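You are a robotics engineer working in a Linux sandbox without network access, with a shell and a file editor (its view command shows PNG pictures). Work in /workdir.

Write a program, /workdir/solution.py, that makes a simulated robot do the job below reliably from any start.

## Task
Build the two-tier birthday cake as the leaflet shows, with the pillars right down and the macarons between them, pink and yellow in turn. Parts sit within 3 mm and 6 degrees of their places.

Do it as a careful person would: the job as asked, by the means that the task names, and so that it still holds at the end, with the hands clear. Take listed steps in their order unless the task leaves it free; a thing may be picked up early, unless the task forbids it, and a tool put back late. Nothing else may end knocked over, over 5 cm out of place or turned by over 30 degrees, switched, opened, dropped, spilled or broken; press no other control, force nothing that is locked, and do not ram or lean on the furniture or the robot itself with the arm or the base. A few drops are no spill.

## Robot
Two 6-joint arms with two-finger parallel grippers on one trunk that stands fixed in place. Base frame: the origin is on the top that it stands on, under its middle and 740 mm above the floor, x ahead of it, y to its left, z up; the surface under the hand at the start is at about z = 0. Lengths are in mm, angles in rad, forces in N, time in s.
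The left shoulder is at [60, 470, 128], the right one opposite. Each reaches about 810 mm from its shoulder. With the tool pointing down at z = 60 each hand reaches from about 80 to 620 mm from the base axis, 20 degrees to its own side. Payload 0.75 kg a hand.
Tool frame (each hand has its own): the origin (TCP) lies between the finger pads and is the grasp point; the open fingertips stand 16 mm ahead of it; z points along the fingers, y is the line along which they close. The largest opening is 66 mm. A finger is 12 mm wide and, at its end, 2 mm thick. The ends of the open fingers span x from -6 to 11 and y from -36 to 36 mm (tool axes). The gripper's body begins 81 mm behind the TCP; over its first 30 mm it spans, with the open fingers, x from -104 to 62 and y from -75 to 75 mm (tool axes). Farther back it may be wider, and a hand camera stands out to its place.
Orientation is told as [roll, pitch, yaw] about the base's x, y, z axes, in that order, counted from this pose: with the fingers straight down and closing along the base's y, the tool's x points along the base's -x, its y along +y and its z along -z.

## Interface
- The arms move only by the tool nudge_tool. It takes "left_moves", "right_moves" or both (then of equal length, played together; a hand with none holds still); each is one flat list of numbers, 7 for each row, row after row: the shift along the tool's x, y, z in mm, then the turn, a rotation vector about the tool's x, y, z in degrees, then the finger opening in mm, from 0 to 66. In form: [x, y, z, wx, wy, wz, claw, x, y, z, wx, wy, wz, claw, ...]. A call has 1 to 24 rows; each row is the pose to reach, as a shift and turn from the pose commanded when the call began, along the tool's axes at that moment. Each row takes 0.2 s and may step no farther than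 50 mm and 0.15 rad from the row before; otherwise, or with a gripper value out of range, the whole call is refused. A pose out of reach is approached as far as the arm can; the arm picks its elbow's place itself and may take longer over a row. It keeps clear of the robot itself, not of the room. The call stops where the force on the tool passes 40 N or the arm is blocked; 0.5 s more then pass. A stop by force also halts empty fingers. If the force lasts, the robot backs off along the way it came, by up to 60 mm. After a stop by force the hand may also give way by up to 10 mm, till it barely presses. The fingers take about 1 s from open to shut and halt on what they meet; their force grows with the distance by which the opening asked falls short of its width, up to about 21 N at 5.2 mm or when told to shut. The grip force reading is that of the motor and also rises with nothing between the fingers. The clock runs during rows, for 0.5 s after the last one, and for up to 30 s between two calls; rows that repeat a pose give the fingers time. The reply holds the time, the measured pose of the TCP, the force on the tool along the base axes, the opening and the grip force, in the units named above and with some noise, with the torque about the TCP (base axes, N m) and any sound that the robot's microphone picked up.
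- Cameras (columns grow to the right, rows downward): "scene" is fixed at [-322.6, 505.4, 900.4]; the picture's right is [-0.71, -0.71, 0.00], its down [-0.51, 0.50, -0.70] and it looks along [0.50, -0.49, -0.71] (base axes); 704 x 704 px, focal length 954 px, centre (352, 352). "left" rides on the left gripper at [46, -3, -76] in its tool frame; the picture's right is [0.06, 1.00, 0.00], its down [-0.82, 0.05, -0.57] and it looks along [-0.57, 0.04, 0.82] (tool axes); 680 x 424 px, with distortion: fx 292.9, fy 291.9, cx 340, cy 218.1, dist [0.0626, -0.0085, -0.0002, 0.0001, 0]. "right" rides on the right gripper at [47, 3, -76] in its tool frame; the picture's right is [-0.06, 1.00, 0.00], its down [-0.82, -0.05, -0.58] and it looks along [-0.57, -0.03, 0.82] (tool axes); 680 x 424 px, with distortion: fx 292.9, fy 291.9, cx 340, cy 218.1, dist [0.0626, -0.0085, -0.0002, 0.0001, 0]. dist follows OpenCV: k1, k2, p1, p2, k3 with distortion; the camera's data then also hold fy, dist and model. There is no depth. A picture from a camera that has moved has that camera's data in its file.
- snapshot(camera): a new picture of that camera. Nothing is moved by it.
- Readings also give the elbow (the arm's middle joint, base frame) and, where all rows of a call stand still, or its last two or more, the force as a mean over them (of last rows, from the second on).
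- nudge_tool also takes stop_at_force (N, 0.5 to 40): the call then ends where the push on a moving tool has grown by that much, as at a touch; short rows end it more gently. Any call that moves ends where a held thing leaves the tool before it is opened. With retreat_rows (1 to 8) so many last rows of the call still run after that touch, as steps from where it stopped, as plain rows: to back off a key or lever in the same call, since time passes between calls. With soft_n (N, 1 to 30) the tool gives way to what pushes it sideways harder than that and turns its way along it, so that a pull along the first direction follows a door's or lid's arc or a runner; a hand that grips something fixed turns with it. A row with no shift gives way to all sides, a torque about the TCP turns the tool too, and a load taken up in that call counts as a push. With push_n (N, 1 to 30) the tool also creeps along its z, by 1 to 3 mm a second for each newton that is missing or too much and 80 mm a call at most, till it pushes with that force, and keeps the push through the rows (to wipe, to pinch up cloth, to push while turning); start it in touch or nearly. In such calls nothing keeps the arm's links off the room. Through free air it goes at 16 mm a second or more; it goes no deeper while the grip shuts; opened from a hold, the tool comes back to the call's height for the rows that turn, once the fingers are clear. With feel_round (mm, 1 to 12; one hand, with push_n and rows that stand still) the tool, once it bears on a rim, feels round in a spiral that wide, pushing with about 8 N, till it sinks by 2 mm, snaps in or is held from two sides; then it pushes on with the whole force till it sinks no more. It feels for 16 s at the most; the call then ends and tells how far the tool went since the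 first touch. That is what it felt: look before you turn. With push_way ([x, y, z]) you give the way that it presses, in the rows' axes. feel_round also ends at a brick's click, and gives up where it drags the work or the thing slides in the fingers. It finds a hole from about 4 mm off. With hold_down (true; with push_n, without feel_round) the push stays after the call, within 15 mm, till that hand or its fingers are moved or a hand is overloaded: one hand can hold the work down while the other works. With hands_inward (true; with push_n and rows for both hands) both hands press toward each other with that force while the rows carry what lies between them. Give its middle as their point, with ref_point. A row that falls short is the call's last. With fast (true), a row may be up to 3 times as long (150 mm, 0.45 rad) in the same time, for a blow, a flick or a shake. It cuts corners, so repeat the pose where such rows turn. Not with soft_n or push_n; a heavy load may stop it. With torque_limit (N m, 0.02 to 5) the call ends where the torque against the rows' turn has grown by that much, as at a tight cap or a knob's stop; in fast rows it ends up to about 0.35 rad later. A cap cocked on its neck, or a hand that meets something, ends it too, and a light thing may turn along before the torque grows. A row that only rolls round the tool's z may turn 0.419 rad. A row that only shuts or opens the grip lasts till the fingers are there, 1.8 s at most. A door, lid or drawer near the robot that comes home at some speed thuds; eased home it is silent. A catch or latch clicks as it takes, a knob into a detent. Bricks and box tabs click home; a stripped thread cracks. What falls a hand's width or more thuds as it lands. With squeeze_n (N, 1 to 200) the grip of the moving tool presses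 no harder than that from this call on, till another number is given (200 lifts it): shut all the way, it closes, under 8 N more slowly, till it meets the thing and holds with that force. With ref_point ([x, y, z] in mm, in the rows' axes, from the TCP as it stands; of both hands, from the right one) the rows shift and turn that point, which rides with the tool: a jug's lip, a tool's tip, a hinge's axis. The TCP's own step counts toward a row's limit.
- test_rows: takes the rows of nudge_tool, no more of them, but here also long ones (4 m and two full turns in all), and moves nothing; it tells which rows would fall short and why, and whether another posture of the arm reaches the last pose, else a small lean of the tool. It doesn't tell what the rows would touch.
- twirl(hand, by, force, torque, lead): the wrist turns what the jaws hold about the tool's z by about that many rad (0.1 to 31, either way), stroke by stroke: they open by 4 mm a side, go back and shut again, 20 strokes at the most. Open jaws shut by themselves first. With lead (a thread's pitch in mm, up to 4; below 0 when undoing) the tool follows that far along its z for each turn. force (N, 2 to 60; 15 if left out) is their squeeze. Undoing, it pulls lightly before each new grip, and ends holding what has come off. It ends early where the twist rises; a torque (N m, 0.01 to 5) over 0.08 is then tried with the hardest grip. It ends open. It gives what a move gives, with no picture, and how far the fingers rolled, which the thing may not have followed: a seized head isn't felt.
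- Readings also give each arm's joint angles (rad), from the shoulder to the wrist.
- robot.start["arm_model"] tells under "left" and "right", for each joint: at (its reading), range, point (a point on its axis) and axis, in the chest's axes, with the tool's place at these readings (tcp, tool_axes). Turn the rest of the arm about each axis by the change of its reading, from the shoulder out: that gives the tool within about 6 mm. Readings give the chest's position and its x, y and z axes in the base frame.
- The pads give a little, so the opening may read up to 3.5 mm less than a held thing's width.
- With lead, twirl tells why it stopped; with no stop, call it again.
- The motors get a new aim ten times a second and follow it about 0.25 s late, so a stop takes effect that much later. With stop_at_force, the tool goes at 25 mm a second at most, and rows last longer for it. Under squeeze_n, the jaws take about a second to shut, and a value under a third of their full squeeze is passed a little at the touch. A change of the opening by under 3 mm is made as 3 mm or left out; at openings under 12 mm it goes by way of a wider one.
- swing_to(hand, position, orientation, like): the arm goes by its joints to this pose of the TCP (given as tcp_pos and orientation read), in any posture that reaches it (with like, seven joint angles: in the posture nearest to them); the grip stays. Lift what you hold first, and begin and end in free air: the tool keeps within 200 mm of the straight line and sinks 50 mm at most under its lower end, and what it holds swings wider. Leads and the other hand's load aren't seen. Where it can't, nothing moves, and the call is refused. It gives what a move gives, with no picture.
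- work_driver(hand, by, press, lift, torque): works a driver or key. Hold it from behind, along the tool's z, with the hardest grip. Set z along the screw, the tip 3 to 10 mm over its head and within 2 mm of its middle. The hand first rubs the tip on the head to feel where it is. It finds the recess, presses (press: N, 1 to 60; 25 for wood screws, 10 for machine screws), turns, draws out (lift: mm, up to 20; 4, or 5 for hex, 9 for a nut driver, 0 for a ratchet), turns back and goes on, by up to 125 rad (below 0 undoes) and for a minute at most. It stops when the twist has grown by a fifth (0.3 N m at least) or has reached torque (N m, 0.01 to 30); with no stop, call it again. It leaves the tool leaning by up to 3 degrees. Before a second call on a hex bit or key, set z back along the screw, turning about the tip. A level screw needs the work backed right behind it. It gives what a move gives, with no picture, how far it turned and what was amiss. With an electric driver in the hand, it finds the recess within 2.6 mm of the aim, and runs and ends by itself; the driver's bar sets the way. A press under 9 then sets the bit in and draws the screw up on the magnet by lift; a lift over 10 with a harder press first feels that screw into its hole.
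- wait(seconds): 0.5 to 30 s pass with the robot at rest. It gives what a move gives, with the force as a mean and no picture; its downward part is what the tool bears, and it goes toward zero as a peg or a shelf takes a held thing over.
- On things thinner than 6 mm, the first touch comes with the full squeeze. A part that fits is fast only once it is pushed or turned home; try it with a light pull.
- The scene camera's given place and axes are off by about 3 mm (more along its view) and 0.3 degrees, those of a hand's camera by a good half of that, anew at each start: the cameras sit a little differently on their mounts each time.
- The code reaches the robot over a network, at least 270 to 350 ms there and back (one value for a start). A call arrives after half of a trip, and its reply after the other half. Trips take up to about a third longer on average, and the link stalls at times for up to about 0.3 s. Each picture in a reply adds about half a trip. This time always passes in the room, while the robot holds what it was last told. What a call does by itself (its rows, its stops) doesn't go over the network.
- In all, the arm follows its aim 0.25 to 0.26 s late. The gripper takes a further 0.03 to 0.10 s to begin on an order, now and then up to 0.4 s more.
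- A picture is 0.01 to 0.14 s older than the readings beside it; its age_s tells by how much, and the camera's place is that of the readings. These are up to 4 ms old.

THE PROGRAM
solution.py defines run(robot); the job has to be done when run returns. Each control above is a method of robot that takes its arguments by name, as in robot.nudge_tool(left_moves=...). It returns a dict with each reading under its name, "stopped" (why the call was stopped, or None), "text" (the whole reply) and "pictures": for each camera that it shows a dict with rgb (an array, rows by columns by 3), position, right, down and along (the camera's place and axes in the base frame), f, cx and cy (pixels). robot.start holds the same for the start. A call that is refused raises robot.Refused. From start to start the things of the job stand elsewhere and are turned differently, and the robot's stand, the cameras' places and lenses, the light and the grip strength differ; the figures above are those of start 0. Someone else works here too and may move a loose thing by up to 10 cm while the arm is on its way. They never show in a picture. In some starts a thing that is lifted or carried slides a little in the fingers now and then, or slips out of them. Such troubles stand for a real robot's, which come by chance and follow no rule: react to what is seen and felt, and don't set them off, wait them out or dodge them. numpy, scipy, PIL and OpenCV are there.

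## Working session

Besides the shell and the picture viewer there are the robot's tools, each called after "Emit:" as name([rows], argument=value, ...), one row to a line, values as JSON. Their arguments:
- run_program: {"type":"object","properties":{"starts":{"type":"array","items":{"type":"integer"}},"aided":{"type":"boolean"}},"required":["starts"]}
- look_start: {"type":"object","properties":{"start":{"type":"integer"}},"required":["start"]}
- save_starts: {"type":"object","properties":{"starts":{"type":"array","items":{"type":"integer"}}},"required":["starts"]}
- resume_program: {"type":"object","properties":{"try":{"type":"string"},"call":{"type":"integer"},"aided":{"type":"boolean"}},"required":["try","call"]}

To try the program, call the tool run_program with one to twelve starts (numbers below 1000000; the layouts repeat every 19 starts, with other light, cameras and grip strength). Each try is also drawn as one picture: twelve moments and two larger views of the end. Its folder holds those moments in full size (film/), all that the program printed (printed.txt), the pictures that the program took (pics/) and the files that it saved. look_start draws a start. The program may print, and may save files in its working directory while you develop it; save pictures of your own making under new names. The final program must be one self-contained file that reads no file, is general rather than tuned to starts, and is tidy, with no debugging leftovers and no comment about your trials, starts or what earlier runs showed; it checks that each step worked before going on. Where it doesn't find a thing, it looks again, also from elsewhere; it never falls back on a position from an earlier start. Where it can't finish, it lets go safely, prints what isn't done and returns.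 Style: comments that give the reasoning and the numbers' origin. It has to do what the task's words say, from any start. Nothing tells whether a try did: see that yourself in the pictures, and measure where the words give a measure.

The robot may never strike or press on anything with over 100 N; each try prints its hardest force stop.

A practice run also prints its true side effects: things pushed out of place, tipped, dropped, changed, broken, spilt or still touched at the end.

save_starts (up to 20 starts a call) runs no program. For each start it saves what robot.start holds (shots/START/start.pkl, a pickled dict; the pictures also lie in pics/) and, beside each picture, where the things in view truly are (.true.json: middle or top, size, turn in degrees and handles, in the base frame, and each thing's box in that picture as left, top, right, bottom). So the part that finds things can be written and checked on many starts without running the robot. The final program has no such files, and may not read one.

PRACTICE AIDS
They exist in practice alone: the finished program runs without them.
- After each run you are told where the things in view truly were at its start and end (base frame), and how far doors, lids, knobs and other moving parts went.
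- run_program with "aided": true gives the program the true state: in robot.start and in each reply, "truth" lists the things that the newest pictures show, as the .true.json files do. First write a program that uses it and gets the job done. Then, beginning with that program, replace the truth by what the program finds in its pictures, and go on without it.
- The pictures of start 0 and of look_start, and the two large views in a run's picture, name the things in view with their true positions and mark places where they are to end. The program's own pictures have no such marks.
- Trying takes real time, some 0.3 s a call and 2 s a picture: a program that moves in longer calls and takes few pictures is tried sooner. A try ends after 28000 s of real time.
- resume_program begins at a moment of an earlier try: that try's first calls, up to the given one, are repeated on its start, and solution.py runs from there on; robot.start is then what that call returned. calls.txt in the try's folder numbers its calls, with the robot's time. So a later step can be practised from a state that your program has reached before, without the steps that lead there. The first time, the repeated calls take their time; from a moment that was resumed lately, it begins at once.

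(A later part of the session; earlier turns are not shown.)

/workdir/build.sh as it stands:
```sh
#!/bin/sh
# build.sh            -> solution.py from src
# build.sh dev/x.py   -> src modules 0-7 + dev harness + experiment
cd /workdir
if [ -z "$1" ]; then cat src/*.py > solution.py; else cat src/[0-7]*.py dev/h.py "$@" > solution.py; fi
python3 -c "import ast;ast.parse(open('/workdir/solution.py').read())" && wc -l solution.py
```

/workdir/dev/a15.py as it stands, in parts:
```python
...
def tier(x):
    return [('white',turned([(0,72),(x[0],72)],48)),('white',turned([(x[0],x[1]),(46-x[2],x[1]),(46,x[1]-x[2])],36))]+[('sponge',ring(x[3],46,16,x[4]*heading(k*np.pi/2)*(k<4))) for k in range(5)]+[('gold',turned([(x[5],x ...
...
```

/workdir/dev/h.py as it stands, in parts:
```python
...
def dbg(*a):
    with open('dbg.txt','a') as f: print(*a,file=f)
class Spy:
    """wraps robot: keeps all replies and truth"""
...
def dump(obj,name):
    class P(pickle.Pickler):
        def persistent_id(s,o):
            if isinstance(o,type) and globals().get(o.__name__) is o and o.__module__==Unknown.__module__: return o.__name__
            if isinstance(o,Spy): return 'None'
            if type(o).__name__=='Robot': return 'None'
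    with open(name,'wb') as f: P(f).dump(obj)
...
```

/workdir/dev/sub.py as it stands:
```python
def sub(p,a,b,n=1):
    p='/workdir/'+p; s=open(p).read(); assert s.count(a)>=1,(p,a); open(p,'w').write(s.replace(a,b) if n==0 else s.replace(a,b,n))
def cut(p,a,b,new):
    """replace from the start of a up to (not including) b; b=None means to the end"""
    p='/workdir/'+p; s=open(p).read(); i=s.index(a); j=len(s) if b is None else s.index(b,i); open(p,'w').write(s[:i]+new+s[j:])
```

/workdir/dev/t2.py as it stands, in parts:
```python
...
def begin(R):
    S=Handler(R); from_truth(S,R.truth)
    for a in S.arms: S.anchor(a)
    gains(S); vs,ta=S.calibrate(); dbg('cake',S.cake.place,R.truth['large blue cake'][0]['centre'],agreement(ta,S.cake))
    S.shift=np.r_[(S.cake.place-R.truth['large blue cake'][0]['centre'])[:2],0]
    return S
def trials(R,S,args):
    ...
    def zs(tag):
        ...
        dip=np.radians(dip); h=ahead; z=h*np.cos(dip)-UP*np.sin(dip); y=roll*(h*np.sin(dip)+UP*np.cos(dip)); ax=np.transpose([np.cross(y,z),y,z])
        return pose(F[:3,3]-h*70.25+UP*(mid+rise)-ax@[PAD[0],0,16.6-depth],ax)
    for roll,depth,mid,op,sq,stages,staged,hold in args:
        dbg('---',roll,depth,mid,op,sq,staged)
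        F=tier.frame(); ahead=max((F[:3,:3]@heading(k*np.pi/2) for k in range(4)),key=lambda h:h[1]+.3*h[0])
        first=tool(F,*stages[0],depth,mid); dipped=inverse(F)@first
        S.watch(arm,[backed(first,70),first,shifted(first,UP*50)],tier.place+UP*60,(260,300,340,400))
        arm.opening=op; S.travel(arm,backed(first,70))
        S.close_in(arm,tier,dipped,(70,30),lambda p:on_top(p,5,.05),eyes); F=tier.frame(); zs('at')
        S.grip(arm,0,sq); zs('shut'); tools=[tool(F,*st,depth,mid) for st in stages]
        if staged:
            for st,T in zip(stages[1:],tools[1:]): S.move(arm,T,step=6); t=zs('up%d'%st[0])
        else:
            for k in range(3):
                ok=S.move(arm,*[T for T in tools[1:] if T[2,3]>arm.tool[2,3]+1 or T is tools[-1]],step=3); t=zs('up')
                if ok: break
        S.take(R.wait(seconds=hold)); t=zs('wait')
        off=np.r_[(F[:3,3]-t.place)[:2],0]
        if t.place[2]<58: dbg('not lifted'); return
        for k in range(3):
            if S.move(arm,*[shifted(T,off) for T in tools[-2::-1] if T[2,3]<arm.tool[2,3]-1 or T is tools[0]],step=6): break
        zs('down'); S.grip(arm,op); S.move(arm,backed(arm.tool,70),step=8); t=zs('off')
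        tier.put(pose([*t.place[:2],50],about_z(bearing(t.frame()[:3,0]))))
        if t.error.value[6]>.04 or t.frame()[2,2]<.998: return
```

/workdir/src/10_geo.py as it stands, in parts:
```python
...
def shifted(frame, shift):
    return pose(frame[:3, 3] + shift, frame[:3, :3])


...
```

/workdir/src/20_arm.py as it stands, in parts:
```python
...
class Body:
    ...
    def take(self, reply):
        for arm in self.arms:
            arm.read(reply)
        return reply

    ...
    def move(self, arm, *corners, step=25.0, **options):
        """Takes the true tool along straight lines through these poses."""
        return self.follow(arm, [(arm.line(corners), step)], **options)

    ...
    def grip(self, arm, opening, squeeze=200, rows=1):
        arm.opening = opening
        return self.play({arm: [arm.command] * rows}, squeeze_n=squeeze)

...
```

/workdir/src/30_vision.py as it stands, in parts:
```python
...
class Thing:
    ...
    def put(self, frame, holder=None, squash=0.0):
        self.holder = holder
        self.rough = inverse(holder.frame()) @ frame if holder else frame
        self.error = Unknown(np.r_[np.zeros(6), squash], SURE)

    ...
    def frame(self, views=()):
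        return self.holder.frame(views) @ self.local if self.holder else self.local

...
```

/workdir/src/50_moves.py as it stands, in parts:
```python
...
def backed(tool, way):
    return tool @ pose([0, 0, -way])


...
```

View /workdir/v/a.jpg

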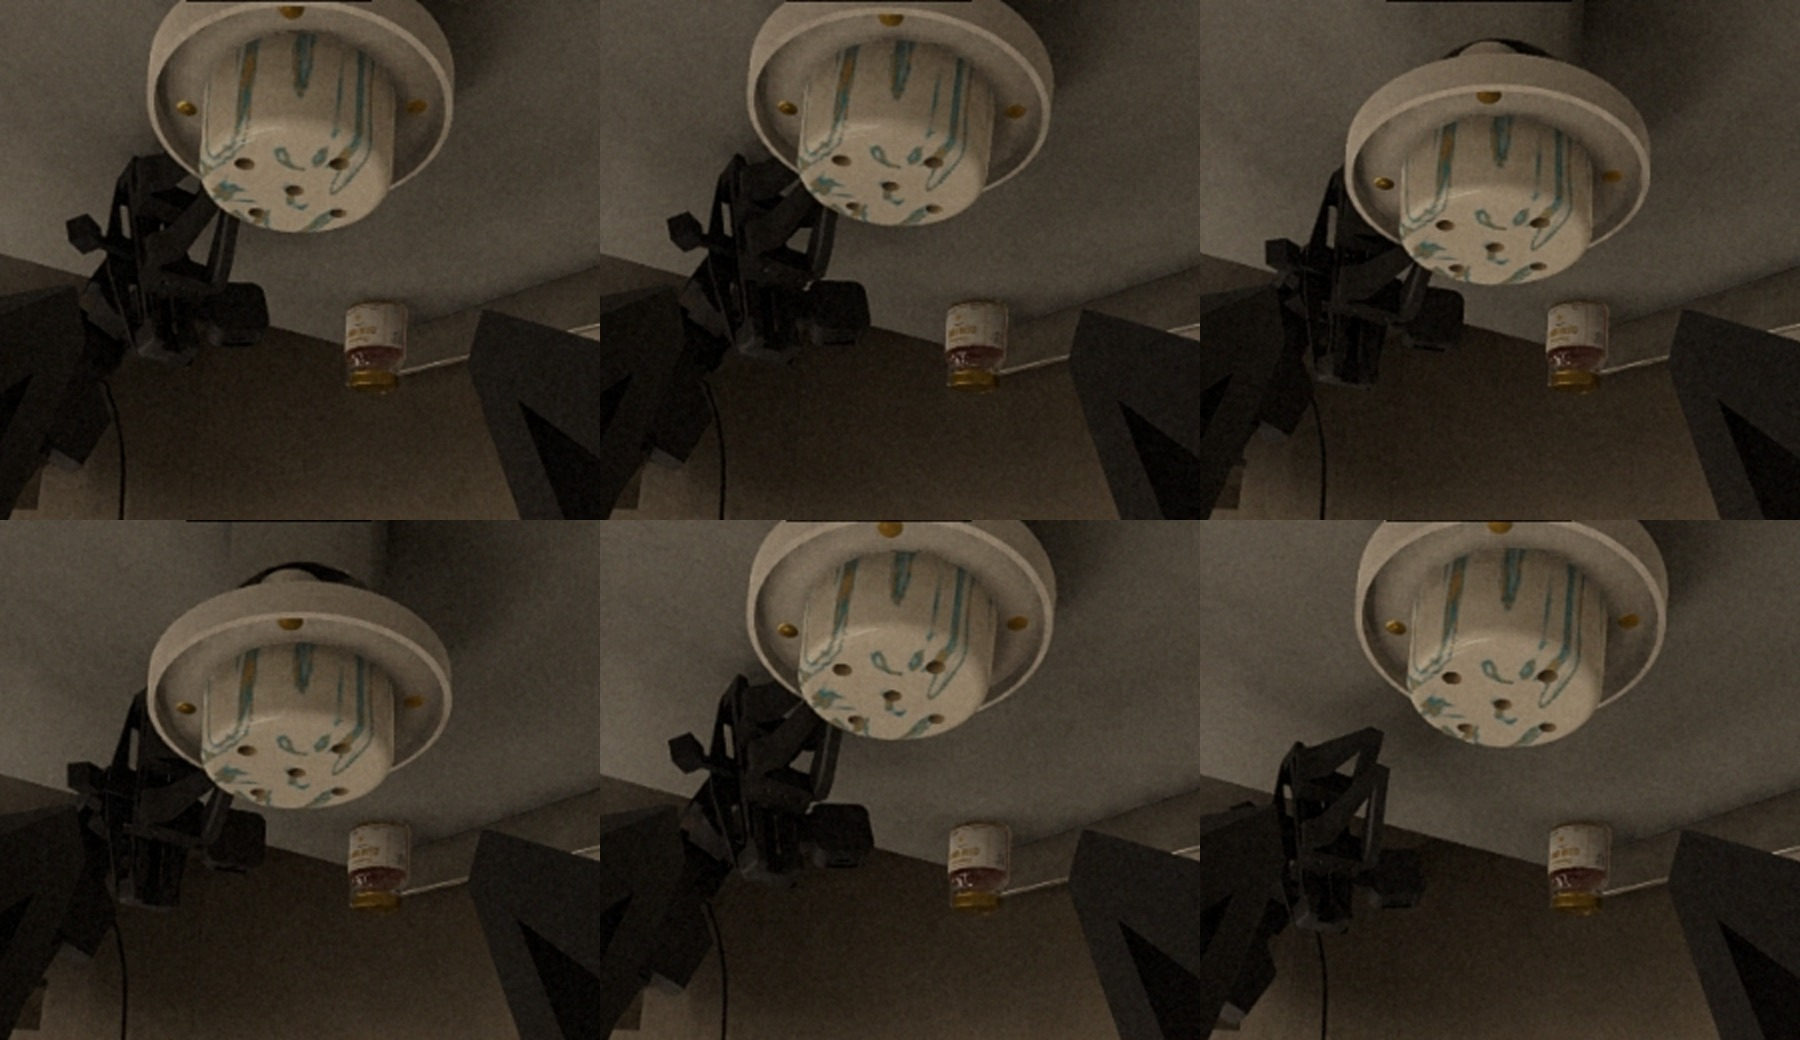

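```bash
cd /workdir
python3 - <<'E'
import sys; sys.path.insert(0,'dev')
from sub import *
sub('dev/t2.py',"S.grip(arm,0,sq); zs('shut')","S.grip(arm,*((0,sq) if sq<0 else (sq,200))); zs('shut')")
cut('dev/t2.py',"        for k in range(3):\n            if S.move(arm,*[shifted","        tier.put(pose","""        S.move(arm,*[shifted(T,off) for T in tools[-2:1:-1]],step=4); zs('down'); S.grip(arm,19)
        S.move(arm,*[shifted(T,off) for T in tools[1::-1]],step=4)
        S.grip(arm,op); S.move(arm,backed(arm.tool,70),step=8); t=zs('off')
""")
E
cat > dev/e11.py <<'E'
def run(robot):
    R=Spy(robot)
    try:
        S=begin(R); S.things=[t for t in S.things if t not in S.macarons]; dump(S,'cal.pkl'); dbg('CAL call',R.n)
        A=((0,20),(6,17),(12,13),(18,9),(26,5),(40,0))
        trials(R,S,[(1,18.5,7.75,27,10.5,A,0,15),(1,18.5,7.75,27,9.5,A,0,15),(1,18.5,7.75,27,8.5,A,0,15)])
    except Exception: dbg(traceback.format_exc()[-900:])
E
./build.sh dev/w.py dev/t2.py dev/e11.py
```

```text
1725 solution.py
```

Emit:
run_program(starts=[7,8,13,12], aided=true)

```text
start 7: the program ran to its end; ended at 175 s after 85 calls; force stops 0; side effects: tc upper broken; picture: runs/028_start7/film.png
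truly, at the start (base frame, mm): large blue cake middle [243.0, 63.0, 35.0], turned -94.0 degrees; white cake pillar middle [182.0, 365.0, 59.0], turned -74.0 degrees; white cake pillar middle [194.0, 321.0, 59.0], turned -74.0 degrees; white cake pillar middle [206.0, 278.0, 59.0], turned -74.0 degrees; white cake pillar middle [218.0, 235.0, 59.0], turned -74.0 degrees; pink macaron middle [146.0, -119.0, 11.0], turned -65.0 degrees; yellow macaron middle [210.0, -155.0, 11.0], turned -82.0 degrees; pink macaron middle [260.0, -353.0, 11.0], turned -49.0 degrees; yellow macaron middle [146.0, -215.0, 11.0], turned -157.0 degrees; small white cake middle [329.0, -174.0, 69.0], turned -70.0 degrees; red candle middle [337.0, 417.0, 45.0], turned -95.0 degrees; red candle middle [334.0, 377.0, 45.0], turned -95.0 degrees; red candle middle [327.0, 297.0, 45.0], turned -95.0 degrees; red candle middle [323.0, 257.0, 45.0], turned -95.0 degrees; gold star topper middle [429.0, 378.0, 6.0], turned -177.0 degrees; candle block middle [330.0, 337.0, 13.0], turned -95.0 degrees
truly, at the end (base frame, mm): large blue cake middle [243.0, 63.0, 35.0], turned -94.0 degrees; white cake pillar middle [182.0, 365.0, 59.0], turned -74.0 degrees; white cake pillar middle [194.0, 321.0, 59.0], turned -74.0 degrees; white cake pillar middle [206.0, 278.0, 59.0], turned -74.0 degrees; white cake pillar middle [218.0, 235.0, 59.0], turned -74.0 degrees; pink macaron middle [146.0, -119.0, 11.0], turned -65.0 degrees; yellow macaron middle [210.0, -155.0, 11.0], turned -82.0 degrees; pink macaron middle [260.0, -353.0, 11.0], turned -49.0 degrees; yellow macaron middle [146.0, -215.0, 11.0], turned -157.0 degrees; small white cake middle [326.0, -173.0, 71.0], turned -71.0 degrees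; red candle middle [337.0, 417.0, 45.0], turned -95.0 degrees; red candle middle [334.0, 377.0, 45.0], turned -95.0 degrees; red candle middle [327.0, 297.0, 45.0], turned -95.0 degrees; red candle middle [323.0, 257.0, 45.0], turned -95.0 degrees; gold star topper middle [429.0, 378.0, 6.0], turned -177.0 degrees; steel riser ring middle [328.0, -172.0, 25.0], turned -70.0 degrees

start 8: the program ran to its end; ended at 129 s after 62 calls; force stops 0; side effects: tc upper broken; picture: runs/028_start8/film.png
truly, at the start (base frame, mm): large blue cake middle [310.0, 0.0, 35.0], turned -90.0 degrees; white cake pillar middle [169.0, 345.0, 59.0], turned -92.0 degrees; white cake pillar middle [168.0, 300.0, 59.0], turned -92.0 degrees; white cake pillar middle [166.0, 255.0, 59.0], turned -92.0 degrees; white cake pillar middle [164.0, 210.0, 59.0], turned -92.0 degrees; pink macaron middle [122.0, -129.0, 11.0], turned -169.0 degrees; yellow macaron middle [159.0, -238.0, 11.0], turned -95.0 degrees; pink macaron middle [119.0, -348.0, 11.0], turned -79.0 degrees; yellow macaron middle [210.0, -335.0, 11.0], turned -124.0 degrees; small white cake middle [329.0, -261.0, 69.0], turned -113.0 degrees; red candle middle [393.0, 324.0, 45.0], turned -117.0 degrees; red candle middle [375.0, 288.0, 45.0], turned -117.0 degrees; red candle middle [339.0, 217.0, 45.0], turned -117.0 degrees; red candle middle [321.0, 181.0, 45.0], turned -117.0 degrees; gold star topper middle [268.0, 311.0, 6.0], turned 163.0 degrees; candle block middle [357.0, 252.0, 13.0], turned -117.0 degrees
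truly, at the end (base frame, mm): large blue cake middle [310.0, 0.0, 35.0], turned -90.0 degrees; white cake pillar middle [166.0, 255.0, 59.0], turned -92.0 degrees; pink macaron middle [122.0, -129.0, 11.0], turned -169.0 degrees; yellow macaron middle [159.0, -238.0, 11.0], turned -95.0 degrees; pink macaron middle [119.0, -348.0, 11.0], turned -79.0 degrees; yellow macaron middle [210.0, -335.0, 11.0], turned -124.0 degrees; small white cake middle [326.0, -261.0, 68.0], turned -113.0 degrees; red candle middle [393.0, 324.0, 45.0], turned -117.0 degrees; red candle middle [375.0, 288.0, 45.0], turned -117.0 degrees; red candle middle [339.0, 217.0, 45.0], turned -117.0 degrees; red candle middle [321.0, 181.0, 45.0], turned -117.0 degrees; gold star topper middle [268.0, 311.0, 6.0], turned 163.0 degrees; steel riser ring middle [328.0, -261.0, 25.0], turned -113.0 degrees; lid middle [640.0, -550.0, 93.0], turned -102.0 degrees; honey jar middle [640.0, -550.0, 48.0], turned -102.0 degrees

start 13: the program ran to its end; ended at 129 s after 61 calls; force stops 0; side effects: tc upper broken; picture: runs/028_start13/film.png
truly, at the start (base frame, mm): large blue cake middle [318.0, -31.0, 35.0], turned -88.0 degrees; white cake pillar middle [307.0, 279.0, 59.0], turned -90.0 degrees; white cake pillar middle [306.0, 234.0, 59.0], turned -90.0 degrees; white cake pillar middle [306.0, 189.0, 59.0], turned -90.0 degrees; white cake pillar middle [306.0, 144.0, 59.0], turned -90.0 degrees; pink macaron middle [150.0, -185.0, 11.0], turned 150.0 degrees; yellow macaron middle [265.0, -228.0, 11.0], turned -77.0 degrees; pink macaron middle [181.0, -407.0, 11.0], turned -93.0 degrees; yellow macaron middle [171.0, -331.0, 11.0], turned -119.0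 degrees; small white cake middle [381.0, -314.0, 69.0], turned -97.0 degrees; red candle middle [495.0, 287.0, 45.0], turned -107.0 degrees; red candle middle [483.0, 249.0, 45.0], turned -107.0 degrees; red candle middle [459.0, 173.0, 45.0], turned -107.0 degrees; red candle middle [448.0, 134.0, 45.0], turned -107.0 degrees; gold star topper middle [127.0, 231.0, 6.0], turned 136.0 degrees; steel riser ring middle [381.0, -314.0, 25.0], turned -97.0 degrees
truly, at the end (base frame, mm): large blue cake middle [318.0, -31.0, 35.0], turned -88.0 degrees; white cake pillar middle [307.0, 279.0, 59.0], turned -90.0 degrees; white cake pillar middle [306.0, 234.0, 59.0], turned -90.0 degrees; white cake pillar middle [306.0, 189.0, 59.0], turned -90.0 degrees; white cake pillar middle [306.0, 144.0, 59.0], turned -90.0 degrees; pink macaron middle [150.0, -185.0, 11.0], turned 150.0 degrees; pink macaron middle [181.0, -407.0, 11.0], turned -93.0 degrees; yellow macaron middle [171.0, -331.0, 11.0], turned -119.0 degrees; small white cake middle [375.0, -306.0, 73.0], turned -97.0 degrees; red candle middle [495.0, 287.0, 45.0], turned -107.0 degrees; red candle middle [483.0, 249.0, 45.0], turned -107.0 degrees; red candle middle [459.0, 173.0, 45.0], turned -107.0 degrees; red candle middle [448.0, 134.0, 45.0], turned -107.0 degrees; gold star topper middle [127.0, 231.0, 6.0], turned 136.0 degrees; steel riser ring middle [381.0, -314.0, 25.0], turned -97.0 degrees; lid middle [690.0, -600.0, 93.0], turned -102.0 degrees

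start 12: the program ran to its end; ended at 124 s after 61 calls; force stops 0; side effects: tc upper broken; picture: runs/028_start12/film.png
truly, at the start (base frame, mm): large blue cake middle [316.0, -49.0, 35.0], turned -91.0 degrees; white cake pillar middle [148.0, 204.0, 59.0], turned -108.0 degrees; white cake pillar middle [135.0, 161.0, 59.0], turned -108.0 degrees; white cake pillar middle [121.0, 118.0, 59.0], turned -108.0 degrees; white cake pillar middle [107.0, 75.0, 59.0], turned -108.0 degrees; pink macaron middle [190.0, -224.0, 11.0], turned -85.0 degrees; yellow macaron middle [226.0, -297.0, 11.0], turned -102.0 degrees; pink macaron middle [296.0, -384.0, 11.0], turned -87.0 degrees; yellow macaron middle [120.0, -315.0, 11.0], turned -73.0 degrees; small white cake middle [390.0, -312.0, 69.0], turned -89.0 degrees; red candle middle [265.0, 276.0, 45.0], turned -90.0 degrees; red candle middle [265.0, 236.0, 45.0], turned -90.0 degrees; red candle middle [264.0, 156.0, 45.0], turned -90.0 degrees; red candle middle [264.0, 116.0, 45.0], turned -90.0 degrees; gold star topper middle [388.0, 296.0, 6.0], turned 58.0 degrees; steel riser ring middle [390.0, -312.0, 25.0], turned -89.0 degrees
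truly, at the end (base frame, mm): large blue cake middle [316.0, -49.0, 35.0], turned -91.0 degrees; white cake pillar middle [148.0, 204.0, 59.0], turned -108.0 degrees; white cake pillar middle [135.0, 161.0, 59.0], turned -108.0 degrees; white cake pillar middle [121.0, 118.0, 59.0], turned -108.0 degrees; white cake pillar middle [107.0, 75.0, 59.0], turned -108.0 degrees; pink macaron middle [190.0, -224.0, 11.0], turned -85.0 degrees; yellow macaron middle [226.0, -297.0, 11.0], turned -102.0 degrees; pink macaron middle [296.0, -384.0, 11.0], turned -87.0 degrees; yellow macaron middle [120.0, -315.0, 11.0], turned -73.0 degrees; small white cake middle [389.0, -311.0, 68.0], turned -90.0 degrees; red candle middle [265.0, 276.0, 45.0], turned -90.0 degrees; red candle middle [265.0, 236.0, 45.0], turned -90.0 degrees; red candle middle [264.0, 156.0, 45.0], turned -90.0 degrees; red candle middle [264.0, 116.0, 45.0], turned -90.0 degrees; gold star topper middle [388.0, 296.0, 6.0], turned 58.0 degrees; steel riser ring middle [390.0, -312.0, 25.0], turned -89.0 degrees
```

```bash
cd /workdir; for s in 7 8 13 12; do echo "== $s"; grep -v "^      fit" runs/028_start$s/dbg.txt | sed 's/np.float64//g' | cut -c1-200 | tail -n +5; done
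```

```text
== 7
--- 1 18.5 7.75 27 10.5 0
at       t 77.6 gap 27.0 gf 0.1 squash 0.003 (0.82) tip r 52.4 z 1.6 dip 20.0 [329.0, -174.0, 69.0] tilt -0.1 Fz 0.6 
shut     t 79.5 gap 11.4 gf 3.6 squash 0.062 (0.82) tip r 51.0 z 3.1 dip 19.7 [329.0, -174.0, 69.0] tilt -0.3 Fz 1.2 
up       t 88.8 gap 12.4 gf 6.4 squash 0.185 (0.85) tip r 51.6 z 7.3 dip 0.6 [329.0, -174.0, 99.0] tilt 7.2 Fz -1.0 
wait     t 105.2 gap 12.4 gf 6.6 squash 0.196 (0.85) tip r 51.5 z 6.8 dip 0.5 [332.0, -174.0, 100.0] tilt 7.4 Fz -1.8 
down     t 110.4 gap 10.6 gf 1.6 squash 0.096 (0.82) tip r 49.5 z 6.0 dip 13.0 [327.0, -172.0, 72.0] tilt 5.2 Fz -2.6 
off      t 119.5 gap 26.8 gf 0.0 squash 0.006 (0.83) tip r 117.0 z 26.7 dip 19.8 [327.0, -173.0, 69.0] tilt -0.1 Fz -1.2 
--- 1 18.5 7.75 27 9.5 0
at       t 129.1 gap 26.8 gf 0.1 squash 0.004 (0.81) tip r 53.9 z 1.7 dip 20.0 [327.0, -173.0, 69.0] tilt -0.0 Fz 1.8 
shut     t 131.1 gap 10.4 gf 13.9 squash 0.101 (0.81) tip r 50.8 z 4.2 dip 19.8 [329.0, -173.0, 71.0] tilt -1.0 Fz 2.6 
up       t 132.4 gap 10.0 gf 0.0 squash 0.157 (0.66) tip r 49.3 z 4.3 dip 19.9 [329.0, -174.0, 71.0] tilt -0.6 Fz 1.0 stopped in row 1 (right hand): the held thing left the tool;
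up       t 141.0 gap 12.0 gf 10.2 squash 0.279 (0.76) tip r 50.0 z 13.7 dip 1.9 [325.0, -170.0, 92.0] tilt 10.9 Fz -2.2 stopped in row 15 (right hand): the held thing left the tool
up       t 143.7 gap 11.6 gf 9.0 squash 0.275 (0.76) tip r 50.7 z 12.9 dip 0.6 [325.0, -170.0, 95.0] tilt 10.5 Fz -1.6 
wait     t 160.0 gap 11.6 gf 9.1 squash 0.274 (0.75) tip r 50.8 z 12.3 dip 0.5 [327.0, -170.0, 95.0] tilt 10.6 Fz -2.4 
down     t 164.6 gap 9.6 gf 2.7 squash 0.170 (0.77) tip r 50.4 z 12.0 dip 10.6 [324.0, -167.0, 75.0] tilt 6.3 Fz -1.4 stopped in row 14 (right hand): the held thing left the tool
off      t 174.5 gap 26.8 gf 0.0 squash 0.131 (0.75) tip r 113.2 z 25.6 dip 19.6 [326.0, -173.0, 71.0] tilt -1.0 Fz -1.8 
== 8
--- 1 18.5 7.75 27 10.5 0
at       t 83.9 gap 27.1 gf 0.0 squash 0.001 (0.80) tip r 52.1 z 1.1 dip 20.0 [329.0, -261.0, 69.0] tilt 0.2 Fz 0.8 
shut     t 86.0 gap 11.0 gf 2.7 squash 0.078 (0.73) tip r 50.6 z 2.8 dip 20.0 [329.0, -262.0, 70.0] tilt -1.3 Fz 2.3 
up       t 87.7 gap 10.6 gf 1.2 squash 0.054 (0.74) tip r 49.7 z 4.1 dip 19.6 [329.0, -261.0, 70.0] tilt 0.2 Fz 1.0 stopped in row 1 (right hand): the held thing left the tool;
up       t 97.3 gap 11.9 gf 8.1 squash 0.244 (0.80) tip r 51.7 z 9.6 dip 0.6 [330.0, -261.0, 98.0] tilt 7.4 Fz -1.3 
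wait     t 113.9 gap 11.9 gf 7.9 squash 0.238 (0.80) tip r 51.7 z 10.3 dip 0.2 [332.0, -261.0, 99.0] tilt 7.2 Fz -2.8 
down     t 118.6 gap 11.0 gf 0.5 squash 0.211 (0.76) tip r 50.8 z 9.3 dip 10.3 [326.0, -259.0, 73.0] tilt 7.4 Fz -1.2 stopped in row 13 (right hand): the held thing left the tool
off      t 128.6 gap 26.8 gf 0.0 squash 0.204 (0.81) tip r 116.3 z 26.8 dip 19.9 [326.0, -261.0, 68.0] tilt 0.1 Fz -2.3 
== 13
--- 1 18.5 7.75 27 10.5 0
at       t 84.0 gap 26.9 gf 0.0 squash -0.002 (0.84) tip r 53.3 z 1.2 dip 20.1 [381.0, -314.0, 69.0] tilt 0.2 Fz 1.0 
shut     t 86.0 gap 10.9 gf 11.9 squash 0.096 (0.78) tip r 49.5 z 4.0 dip 19.8 [381.0, -315.0, 72.0] tilt -0.4 Fz 2.8 
up       t 87.7 gap 10.1 gf 0.6 squash 0.069 (0.81) tip r 49.4 z 3.7 dip 19.8 [381.0, -315.0, 72.0] tilt -0.7 Fz -0.1 stopped in row 1 (right hand): the held thing left the tool;
up       t 97.2 gap 12.1 gf 7.6 squash 0.231 (0.80) tip r 49.2 z 11.0 dip 0.9 [382.0, -313.0, 98.0] tilt 9.2 Fz -2.1 
wait     t 113.8 gap 12.1 gf 7.4 squash 0.228 (0.81) tip r 49.3 z 11.6 dip 0.8 [383.0, -314.0, 98.0] tilt 9.0 Fz -2.2 
down     t 118.0 gap 7.0 gf 20.7 squash 0.250 (0.77) tip r 49.3 z 11.4 dip 9.8 [377.0, -306.0, 75.0] tilt 6.7 Fz -1.5 stopped in row 12 (right hand): the held thing left the tool
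off      t 128.4 gap 26.5 gf 0.0 squash 0.189 (0.81) tip r 118.3 z 18.9 dip 19.5 [375.0, -306.0, 73.0] tilt 2.1 Fz -1.2 
== 12
--- 1 18.5 7.75 27 10.5 0
at       t 78.8 gap 27.0 gf 0.1 squash 0.007 (0.83) tip r 53.0 z 1.1 dip 20.3 [390.0, -312.0, 69.0] tilt 0.1 Fz 0.7 
shut     t 80.7 gap 11.3 gf 4.3 squash 0.055 (0.82) tip r 51.8 z 2.7 dip 20.2 [390.0, -313.0, 70.0] tilt -0.3 Fz 2.3 
up       t 84.1 gap 10.8 gf 2.9 squash 0.079 (0.82) tip r 51.0 z 5.1 dip 14.9 [391.0, -313.0, 72.0] tilt 5.1 Fz 0.3 stopped in row 11 (right hand): the held thing left the tool
up       t 92.4 gap 11.3 gf 7.2 squash 0.207 (0.82) tip r 50.1 z 8.5 dip 0.7 [390.0, -312.0, 102.0] tilt 4.3 Fz -2.0 
wait     t 108.8 gap 11.3 gf 7.9 squash 0.206 (0.83) tip r 50.1 z 8.7 dip 0.6 [391.0, -313.0, 102.0] tilt 4.2 Fz -2.5 
down     t 113.5 gap 10.6 gf 1.0 squash 0.216 (0.84) tip r 50.4 z 7.4 dip 10.6 [389.0, -310.0, 72.0] tilt 6.7 Fz -0.8 stopped in row 14 (right hand): the held thing left the tool
off      t 123.3 gap 26.7 gf 0.1 squash 0.211 (0.86) tip r 118.2 z 23.2 dip 19.9 [389.0, -311.0, 68.0] tilt 0.1 Fz -0.6 
```

```bash
cd /workdir
python3 - <<'E'
import sys; sys.path.insert(0,'dev')
from sub import *
sub('dev/t2.py',"S.grip(arm,*((0,sq) if sq<0 else (sq,200))); zs('shut')","S.grip(arm,0,sq); zs('shut')")
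sub('dev/t2.py',"zs('down'); S.grip(arm,19)","zs('down'); S.grip(arm,21,sq)")
sub('dev/t2.py',"S.grip(arm,op); S.move(arm,backed(arm.tool,70)","S.grip(arm,op,sq); S.move(arm,backed(arm.tool,70)")
sub('dev/t2.py',"S.take(R.wait(seconds=hold)); t=zs('wait')","S.take(R.wait(seconds=hold))")
sub('dev/t2.py',"; F=tier.frame(); zs('at')","; F=tier.frame()")
E
cat > dev/e11.py <<'E'
def run(robot):
    R=Spy(robot)
    try:
        S=begin(R); S.things=[t for t in S.things if t not in S.macarons]; dump(S,'cal.pkl'); dbg('CAL call',R.n)
        A=((0,20),(6,17),(12,13),(18,9),(26,5),(40,0))
        trials(R,S,[(1,17.25,9.25,27,5,A,0,5)]*4)
    except Exception: dbg(traceback.format_exc()[-900:])
E
./build.sh dev/w.py dev/t2.py dev/e11.py
```

```text
1725 solution.py
```

Emit:
run_program(starts=[1,6,7,8,12,13], aided=true)

```text
start 1: the program ran to its end; ended at 240 s after 121 calls; force stops 0; side effects: none; picture: runs/029_start1/film.png
truly, at the start (base frame, mm): large blue cake middle [299.0, 59.0, 35.0], turned -92.0 degrees; white cake pillar middle [221.0, 380.0, 59.0], turned -100.0 degrees; white cake pillar middle [213.0, 336.0, 59.0], turned -100.0 degrees; white cake pillar middle [205.0, 291.0, 59.0], turned -100.0 degrees; white cake pillar middle [197.0, 247.0, 59.0], turned -100.0 degrees; pink macaron middle [351.0, -106.0, 11.0], turned -82.0 degrees; yellow macaron middle [178.0, -178.0, 11.0], turned -75.0 degrees; pink macaron middle [144.0, -273.0, 11.0], turned -129.0 degrees; yellow macaron middle [207.0, -266.0, 11.0], turned -84.0 degrees; small white cake middle [356.0, -193.0, 69.0], turned -102.0 degrees; red candle middle [337.0, 411.0, 45.0], turned -69.0 degrees; red candle middle [352.0, 373.0, 45.0], turned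 -69.0 degrees; red candle middle [380.0, 298.0, 45.0], turned -69.0 degrees; red candle middle [394.0, 261.0, 45.0], turned -69.0 degrees; gold star topper middle [440.0, 256.0, 6.0], turned -166.0 degrees; steel riser ring middle [356.0, -193.0, 25.0], turned -102.0 degrees
truly, at the end (base frame, mm): large blue cake middle [299.0, 59.0, 35.0], turned -92.0 degrees; white cake pillar middle [221.0, 380.0, 59.0], turned -100.0 degrees; white cake pillar middle [213.0, 336.0, 59.0], turned -100.0 degrees; white cake pillar middle [205.0, 291.0, 59.0], turned -100.0 degrees; white cake pillar middle [197.0, 247.0, 59.0], turned -100.0 degrees; pink macaron middle [351.0, -106.0, 11.0], turned -82.0 degrees; yellow macaron middle [178.0, -178.0, 11.0], turned -75.0 degrees; pink macaron middle [144.0, -273.0, 11.0], turned -129.0 degrees; yellow macaron middle [207.0, -266.0, 11.0], turned -84.0 degrees; small white cake middle [363.0, -200.0, 72.0], turned -104.0 degrees; red candle middle [337.0, 411.0, 45.0], turned -69.0 degrees; red candle middle [352.0, 373.0, 45.0], turned -69.0 degrees; red candle middle [380.0, 298.0, 45.0], turned -69.0 degrees; red candle middle [394.0, 261.0, 45.0], turned -69.0 degrees; gold star topper middle [440.0, 256.0, 6.0], turned -166.0 degrees; steel riser ring middle [356.0, -205.0, 25.0], turned -98.0 degrees

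start 6: the program ran to its end; ended at 245 s after 122 calls; force stops 0; side effects: none; picture: runs/029_start6/film.png
truly, at the start (base frame, mm): large blue cake middle [364.0, -35.0, 35.0], turned -86.0 degrees; white cake pillar middle [331.0, 317.0, 59.0], turned -101.0 degrees; white cake pillar middle [323.0, 273.0, 59.0], turned -101.0 degrees; white cake pillar middle [314.0, 228.0, 59.0], turned -101.0 degrees; white cake pillar middle [306.0, 184.0, 59.0], turned -101.0 degrees; pink macaron middle [164.0, -135.0, 11.0], turned -165.0 degrees; yellow macaron middle [301.0, -239.0, 11.0], turned -99.0 degrees; pink macaron middle [303.0, -451.0, 11.0], turned -94.0 degrees; yellow macaron middle [172.0, -341.0, 11.0], turned -64.0 degrees; small white cake middle [384.0, -292.0, 69.0], turned -96.0 degrees; red candle middle [432.0, 297.0, 45.0], turned -82.0 degrees; red candle middle [438.0, 258.0, 45.0], turned -82.0 degrees; red candle middle [450.0, 178.0, 45.0], turned -82.0 degrees; red candle middle [455.0, 139.0, 45.0], turned -82.0 degrees; steel riser ring middle [384.0, -292.0, 25.0], turned -96.0 degrees; pillar block middle [318.0, 250.0, 18.0], turned -101.0 degrees
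truly, at the end (base frame, mm): large blue cake middle [364.0, -35.0, 35.0], turned -86.0 degrees; white cake pillar middle [331.0, 317.0, 59.0], turned -101.0 degrees; white cake pillar middle [323.0, 273.0, 59.0], turned -101.0 degrees; white cake pillar middle [314.0, 228.0, 59.0], turned -101.0 degrees; white cake pillar middle [306.0, 184.0, 59.0], turned -101.0 degrees; pink macaron middle [164.0, -135.0, 11.0], turned -165.0 degrees; yellow macaron middle [301.0, -239.0, 11.0], turned -99.0 degrees; pink macaron middle [303.0, -451.0, 11.0], turned -94.0 degrees; yellow macaron middle [172.0, -341.0, 11.0], turned -64.0 degrees; small white cake middle [378.0, -300.0, 69.0], turned -99.0 degrees; red candle middle [432.0, 297.0, 45.0], turned -82.0 degrees; red candle middle [438.0, 258.0, 45.0], turned -82.0 degrees; red candle middle [450.0, 178.0, 45.0], turned -82.0 degrees; red candle middle [455.0, 139.0, 45.0], turned -82.0 degrees; gold star topper middle [230.0, 171.0, 6.0], turned -5.0 degrees; steel riser ring middle [382.0, -299.0, 25.0], turned -98.0 degrees

start 7: the program ran to its end; ended at 235 s after 123 calls; force stops 0; side effects: none; picture: runs/029_start7/film.png
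truly, at the start (base frame, mm): large blue cake middle [243.0, 63.0, 35.0], turned -94.0 degrees; white cake pillar middle [182.0, 365.0, 59.0], turned -74.0 degrees; white cake pillar middle [194.0, 321.0, 59.0], turned -74.0 degrees; white cake pillar middle [206.0, 278.0, 59.0], turned -74.0 degrees; white cake pillar middle [218.0, 235.0, 59.0], turned -74.0 degrees; pink macaron middle [146.0, -119.0, 11.0], turned -65.0 degrees; yellow macaron middle [210.0, -155.0, 11.0], turned -82.0 degrees; pink macaron middle [260.0, -353.0, 11.0], turned -49.0 degrees; yellow macaron middle [146.0, -215.0, 11.0], turned -157.0 degrees; small white cake middle [329.0, -174.0, 69.0], turned -70.0 degrees; red candle middle [337.0, 417.0, 45.0], turned -95.0 degrees; red candle middle [334.0, 377.0, 45.0], turned -95.0 degrees; red candle middle [327.0, 297.0, 45.0], turned -95.0 degrees; red candle middle [323.0, 257.0, 45.0], turned -95.0 degrees; gold star topper middle [429.0, 378.0, 6.0], turned -177.0 degrees; candle block middle [330.0, 337.0, 13.0], turned -95.0 degrees
truly, at the end (base frame, mm): large blue cake middle [243.0, 63.0, 35.0], turned -94.0 degrees; white cake pillar middle [206.0, 278.0, 59.0], turned -74.0 degrees; white cake pillar middle [218.0, 235.0, 59.0], turned -74.0 degrees; pink macaron middle [146.0, -119.0, 11.0], turned -65.0 degrees; yellow macaron middle [210.0, -155.0, 11.0], turned -82.0 degrees; pink macaron middle [260.0, -353.0, 11.0], turned -49.0 degrees; yellow macaron middle [146.0, -215.0, 11.0], turned -157.0 degrees; small white cake middle [328.0, -176.0, 69.0], turned -68.0 degrees; red candle middle [337.0, 417.0, 45.0], turned -95.0 degrees; red candle middle [334.0, 377.0, 45.0], turned -95.0 degrees; red candle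 middle [327.0, 297.0, 45.0], turned -95.0 degrees; red candle middle [323.0, 257.0, 45.0], turned -95.0 degrees; gold star topper middle [429.0, 378.0, 6.0], turned -177.0 degrees; steel riser ring middle [328.0, -177.0, 25.0], turned -70.0 degrees; lid middle [640.0, -500.0, 93.0], turned -102.0 degrees; honey jar middle [640.0, -500.0, 48.0], turned -102.0 degrees

start 8: the program ran to its end; ended at 162 s after 80 calls; force stops 0; side effects: none; picture: runs/029_start8/film.png
truly, at the start (base frame, mm): large blue cake middle [310.0, 0.0, 35.0], turned -90.0 degrees; white cake pillar middle [169.0, 345.0, 59.0], turned -92.0 degrees; white cake pillar middle [168.0, 300.0, 59.0], turned -92.0 degrees; white cake pillar middle [166.0, 255.0, 59.0], turned -92.0 degrees; white cake pillar middle [164.0, 210.0, 59.0], turned -92.0 degrees; pink macaron middle [122.0, -129.0, 11.0], turned -169.0 degrees; yellow macaron middle [159.0, -238.0, 11.0], turned -95.0 degrees; pink macaron middle [119.0, -348.0, 11.0], turned -79.0 degrees; yellow macaron middle [210.0, -335.0, 11.0], turned -124.0 degrees; small white cake middle [329.0, -261.0, 69.0], turned -113.0 degrees; red candle middle [393.0, 324.0, 45.0], turned -117.0 degrees; red candle middle [375.0, 288.0, 45.0], turned -117.0 degrees; red candle middle [339.0, 217.0, 45.0], turned -117.0 degrees; red candle middle [321.0, 181.0, 45.0], turned -117.0 degrees; gold star topper middle [268.0, 311.0, 6.0], turned 163.0 degrees; candle block middle [357.0, 252.0, 13.0], turned -117.0 degrees
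truly, at the end (base frame, mm): large blue cake middle [310.0, 0.0, 35.0], turned -90.0 degrees; white cake pillar middle [166.0, 255.0, 59.0], turned -92.0 degrees; white cake pillar middle [164.0, 210.0, 59.0], turned -92.0 degrees; pink macaron middle [122.0, -129.0, 11.0], turned -169.0 degrees; yellow macaron middle [159.0, -238.0, 11.0], turned -95.0 degrees; pink macaron middle [119.0, -348.0, 11.0], turned -79.0 degrees; yellow macaron middle [210.0, -335.0, 11.0], turned -124.0 degrees; small white cake middle [316.0, -259.0, 72.0], turned -118.0 degrees; red candle middle [393.0, 324.0, 45.0], turned -117.0 degrees; red candle middle [375.0, 288.0, 45.0], turned -117.0 degrees; red candle middle [339.0, 217.0, 45.0], turned -117.0 degrees; red candle middle [321.0, 181.0, 45.0], turned -117.0 degrees; gold star topper middle [268.0, 311.0, 6.0], turned 163.0 degrees; steel riser ring middle [323.0, -268.0, 25.0], turned -115.0 degrees; lid middle [640.0, -550.0, 93.0], turned -102.0 degrees; honey jar middle [640.0, -550.0, 48.0], turned -102.0 degrees

start 12: the program ran to its end; ended at 236 s after 123 calls; force stops 0; side effects: none; picture: runs/029_start12/film.png
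truly, at the start (base frame, mm): large blue cake middle [316.0, -49.0, 35.0], turned -91.0 degrees; white cake pillar middle [148.0, 204.0, 59.0], turned -108.0 degrees; white cake pillar middle [135.0, 161.0, 59.0], turned -108.0 degrees; white cake pillar middle [121.0, 118.0, 59.0], turned -108.0 degrees; white cake pillar middle [107.0, 75.0, 59.0], turned -108.0 degrees; pink macaron middle [190.0, -224.0, 11.0], turned -85.0 degrees; yellow macaron middle [226.0, -297.0, 11.0], turned -102.0 degrees; pink macaron middle [296.0, -384.0, 11.0], turned -87.0 degrees; yellow macaron middle [120.0, -315.0, 11.0], turned -73.0 degrees; small white cake middle [390.0, -312.0, 69.0], turned -89.0 degrees; red candle middle [265.0, 276.0, 45.0], turned -90.0 degrees; red candle middle [265.0, 236.0, 45.0], turned -90.0 degrees; red candle middle [264.0, 156.0, 45.0], turned -90.0 degrees; red candle middle [264.0, 116.0, 45.0], turned -90.0 degrees; gold star topper middle [388.0, 296.0, 6.0], turned 58.0 degrees; steel riser ring middle [390.0, -312.0, 25.0], turned -89.0 degrees
truly, at the end (base frame, mm): large blue cake middle [316.0, -49.0, 35.0], turned -91.0 degrees; white cake pillar middle [148.0, 204.0, 59.0], turned -108.0 degrees; white cake pillar middle [135.0, 161.0, 59.0], turned -108.0 degrees; white cake pillar middle [121.0, 118.0, 59.0], turned -108.0 degrees; white cake pillar middle [107.0, 75.0, 59.0], turned -108.0 degrees; pink macaron middle [190.0, -224.0, 11.0], turned -85.0 degrees; yellow macaron middle [226.0, -297.0, 11.0], turned -102.0 degrees; pink macaron middle [296.0, -384.0, 11.0], turned -87.0 degrees; yellow macaron middle [120.0, -315.0, 11.0], turned -73.0 degrees; small white cake middle [388.0, -307.0, 69.0], turned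 -94.0 degrees; red candle middle [265.0, 276.0, 45.0], turned -90.0 degrees; red candle middle [265.0, 236.0, 45.0], turned -90.0 degrees; red candle middle [264.0, 156.0, 45.0], turned -90.0 degrees; red candle middle [264.0, 116.0, 45.0], turned -90.0 degrees; gold star topper middle [388.0, 296.0, 6.0], turned 58.0 degrees; steel riser ring middle [390.0, -310.0, 25.0], turned -92.0 degrees

start 13: the program ran to its end; ended at 118 s after 57 calls; force stops 0; side effects: none; picture: runs/029_start13/film.png
truly, at the start (base frame, mm): large blue cake middle [318.0, -31.0, 35.0], turned -88.0 degrees; white cake pillar middle [307.0, 279.0, 59.0], turned -90.0 degrees; white cake pillar middle [306.0, 234.0, 59.0], turned -90.0 degrees; white cake pillar middle [306.0, 189.0, 59.0], turned -90.0 degrees; white cake pillar middle [306.0, 144.0, 59.0], turned -90.0 degrees; pink macaron middle [150.0, -185.0, 11.0], turned 150.0 degrees; yellow macaron middle [265.0, -228.0, 11.0], turned -77.0 degrees; pink macaron middle [181.0, -407.0, 11.0], turned -93.0 degrees; yellow macaron middle [171.0, -331.0, 11.0], turned -119.0 degrees; small white cake middle [381.0, -314.0, 69.0], turned -97.0 degrees; red candle middle [495.0, 287.0, 45.0], turned -107.0 degrees; red candle middle [483.0, 249.0, 45.0], turned -107.0 degrees; red candle middle [459.0, 173.0, 45.0], turned -107.0 degrees; red candle middle [448.0, 134.0, 45.0], turned -107.0 degrees; gold star topper middle [127.0, 231.0, 6.0], turned 136.0 degrees; steel riser ring middle [381.0, -314.0, 25.0], turned -97.0 degrees
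truly, at the end (base frame, mm): large blue cake middle [318.0, -31.0, 35.0], turned -88.0 degrees; white cake pillar middle [307.0, 279.0, 59.0], turned -90.0 degrees; white cake pillar middle [306.0, 234.0, 59.0], turned -90.0 degrees; white cake pillar middle [306.0, 189.0, 59.0], turned -90.0 degrees; white cake pillar middle [306.0, 144.0, 59.0], turned -90.0 degrees; pink macaron middle [150.0, -185.0, 11.0], turned 150.0 degrees; pink macaron middle [181.0, -407.0, 11.0], turned -93.0 degrees; yellow macaron middle [171.0, -331.0, 11.0], turned -119.0 degrees; small white cake middle [380.0, -313.0, 69.0], turned -96.0 degrees; red candle middle [495.0, 287.0, 45.0], turned -107.0 degrees; red candle middle [483.0, 249.0, 45.0], turned -107.0 degrees; red candle middle [459.0, 173.0, 45.0], turned -107.0 degrees; red candle middle [448.0, 134.0, 45.0], turned -107.0 degrees; gold star topper middle [127.0, 231.0, 6.0], turned 136.0 degrees; steel riser ring middle [381.0, -315.0, 25.0], turned -97.0 degrees; lid middle [690.0, -600.0, 93.0], turned -102.0 degrees
```

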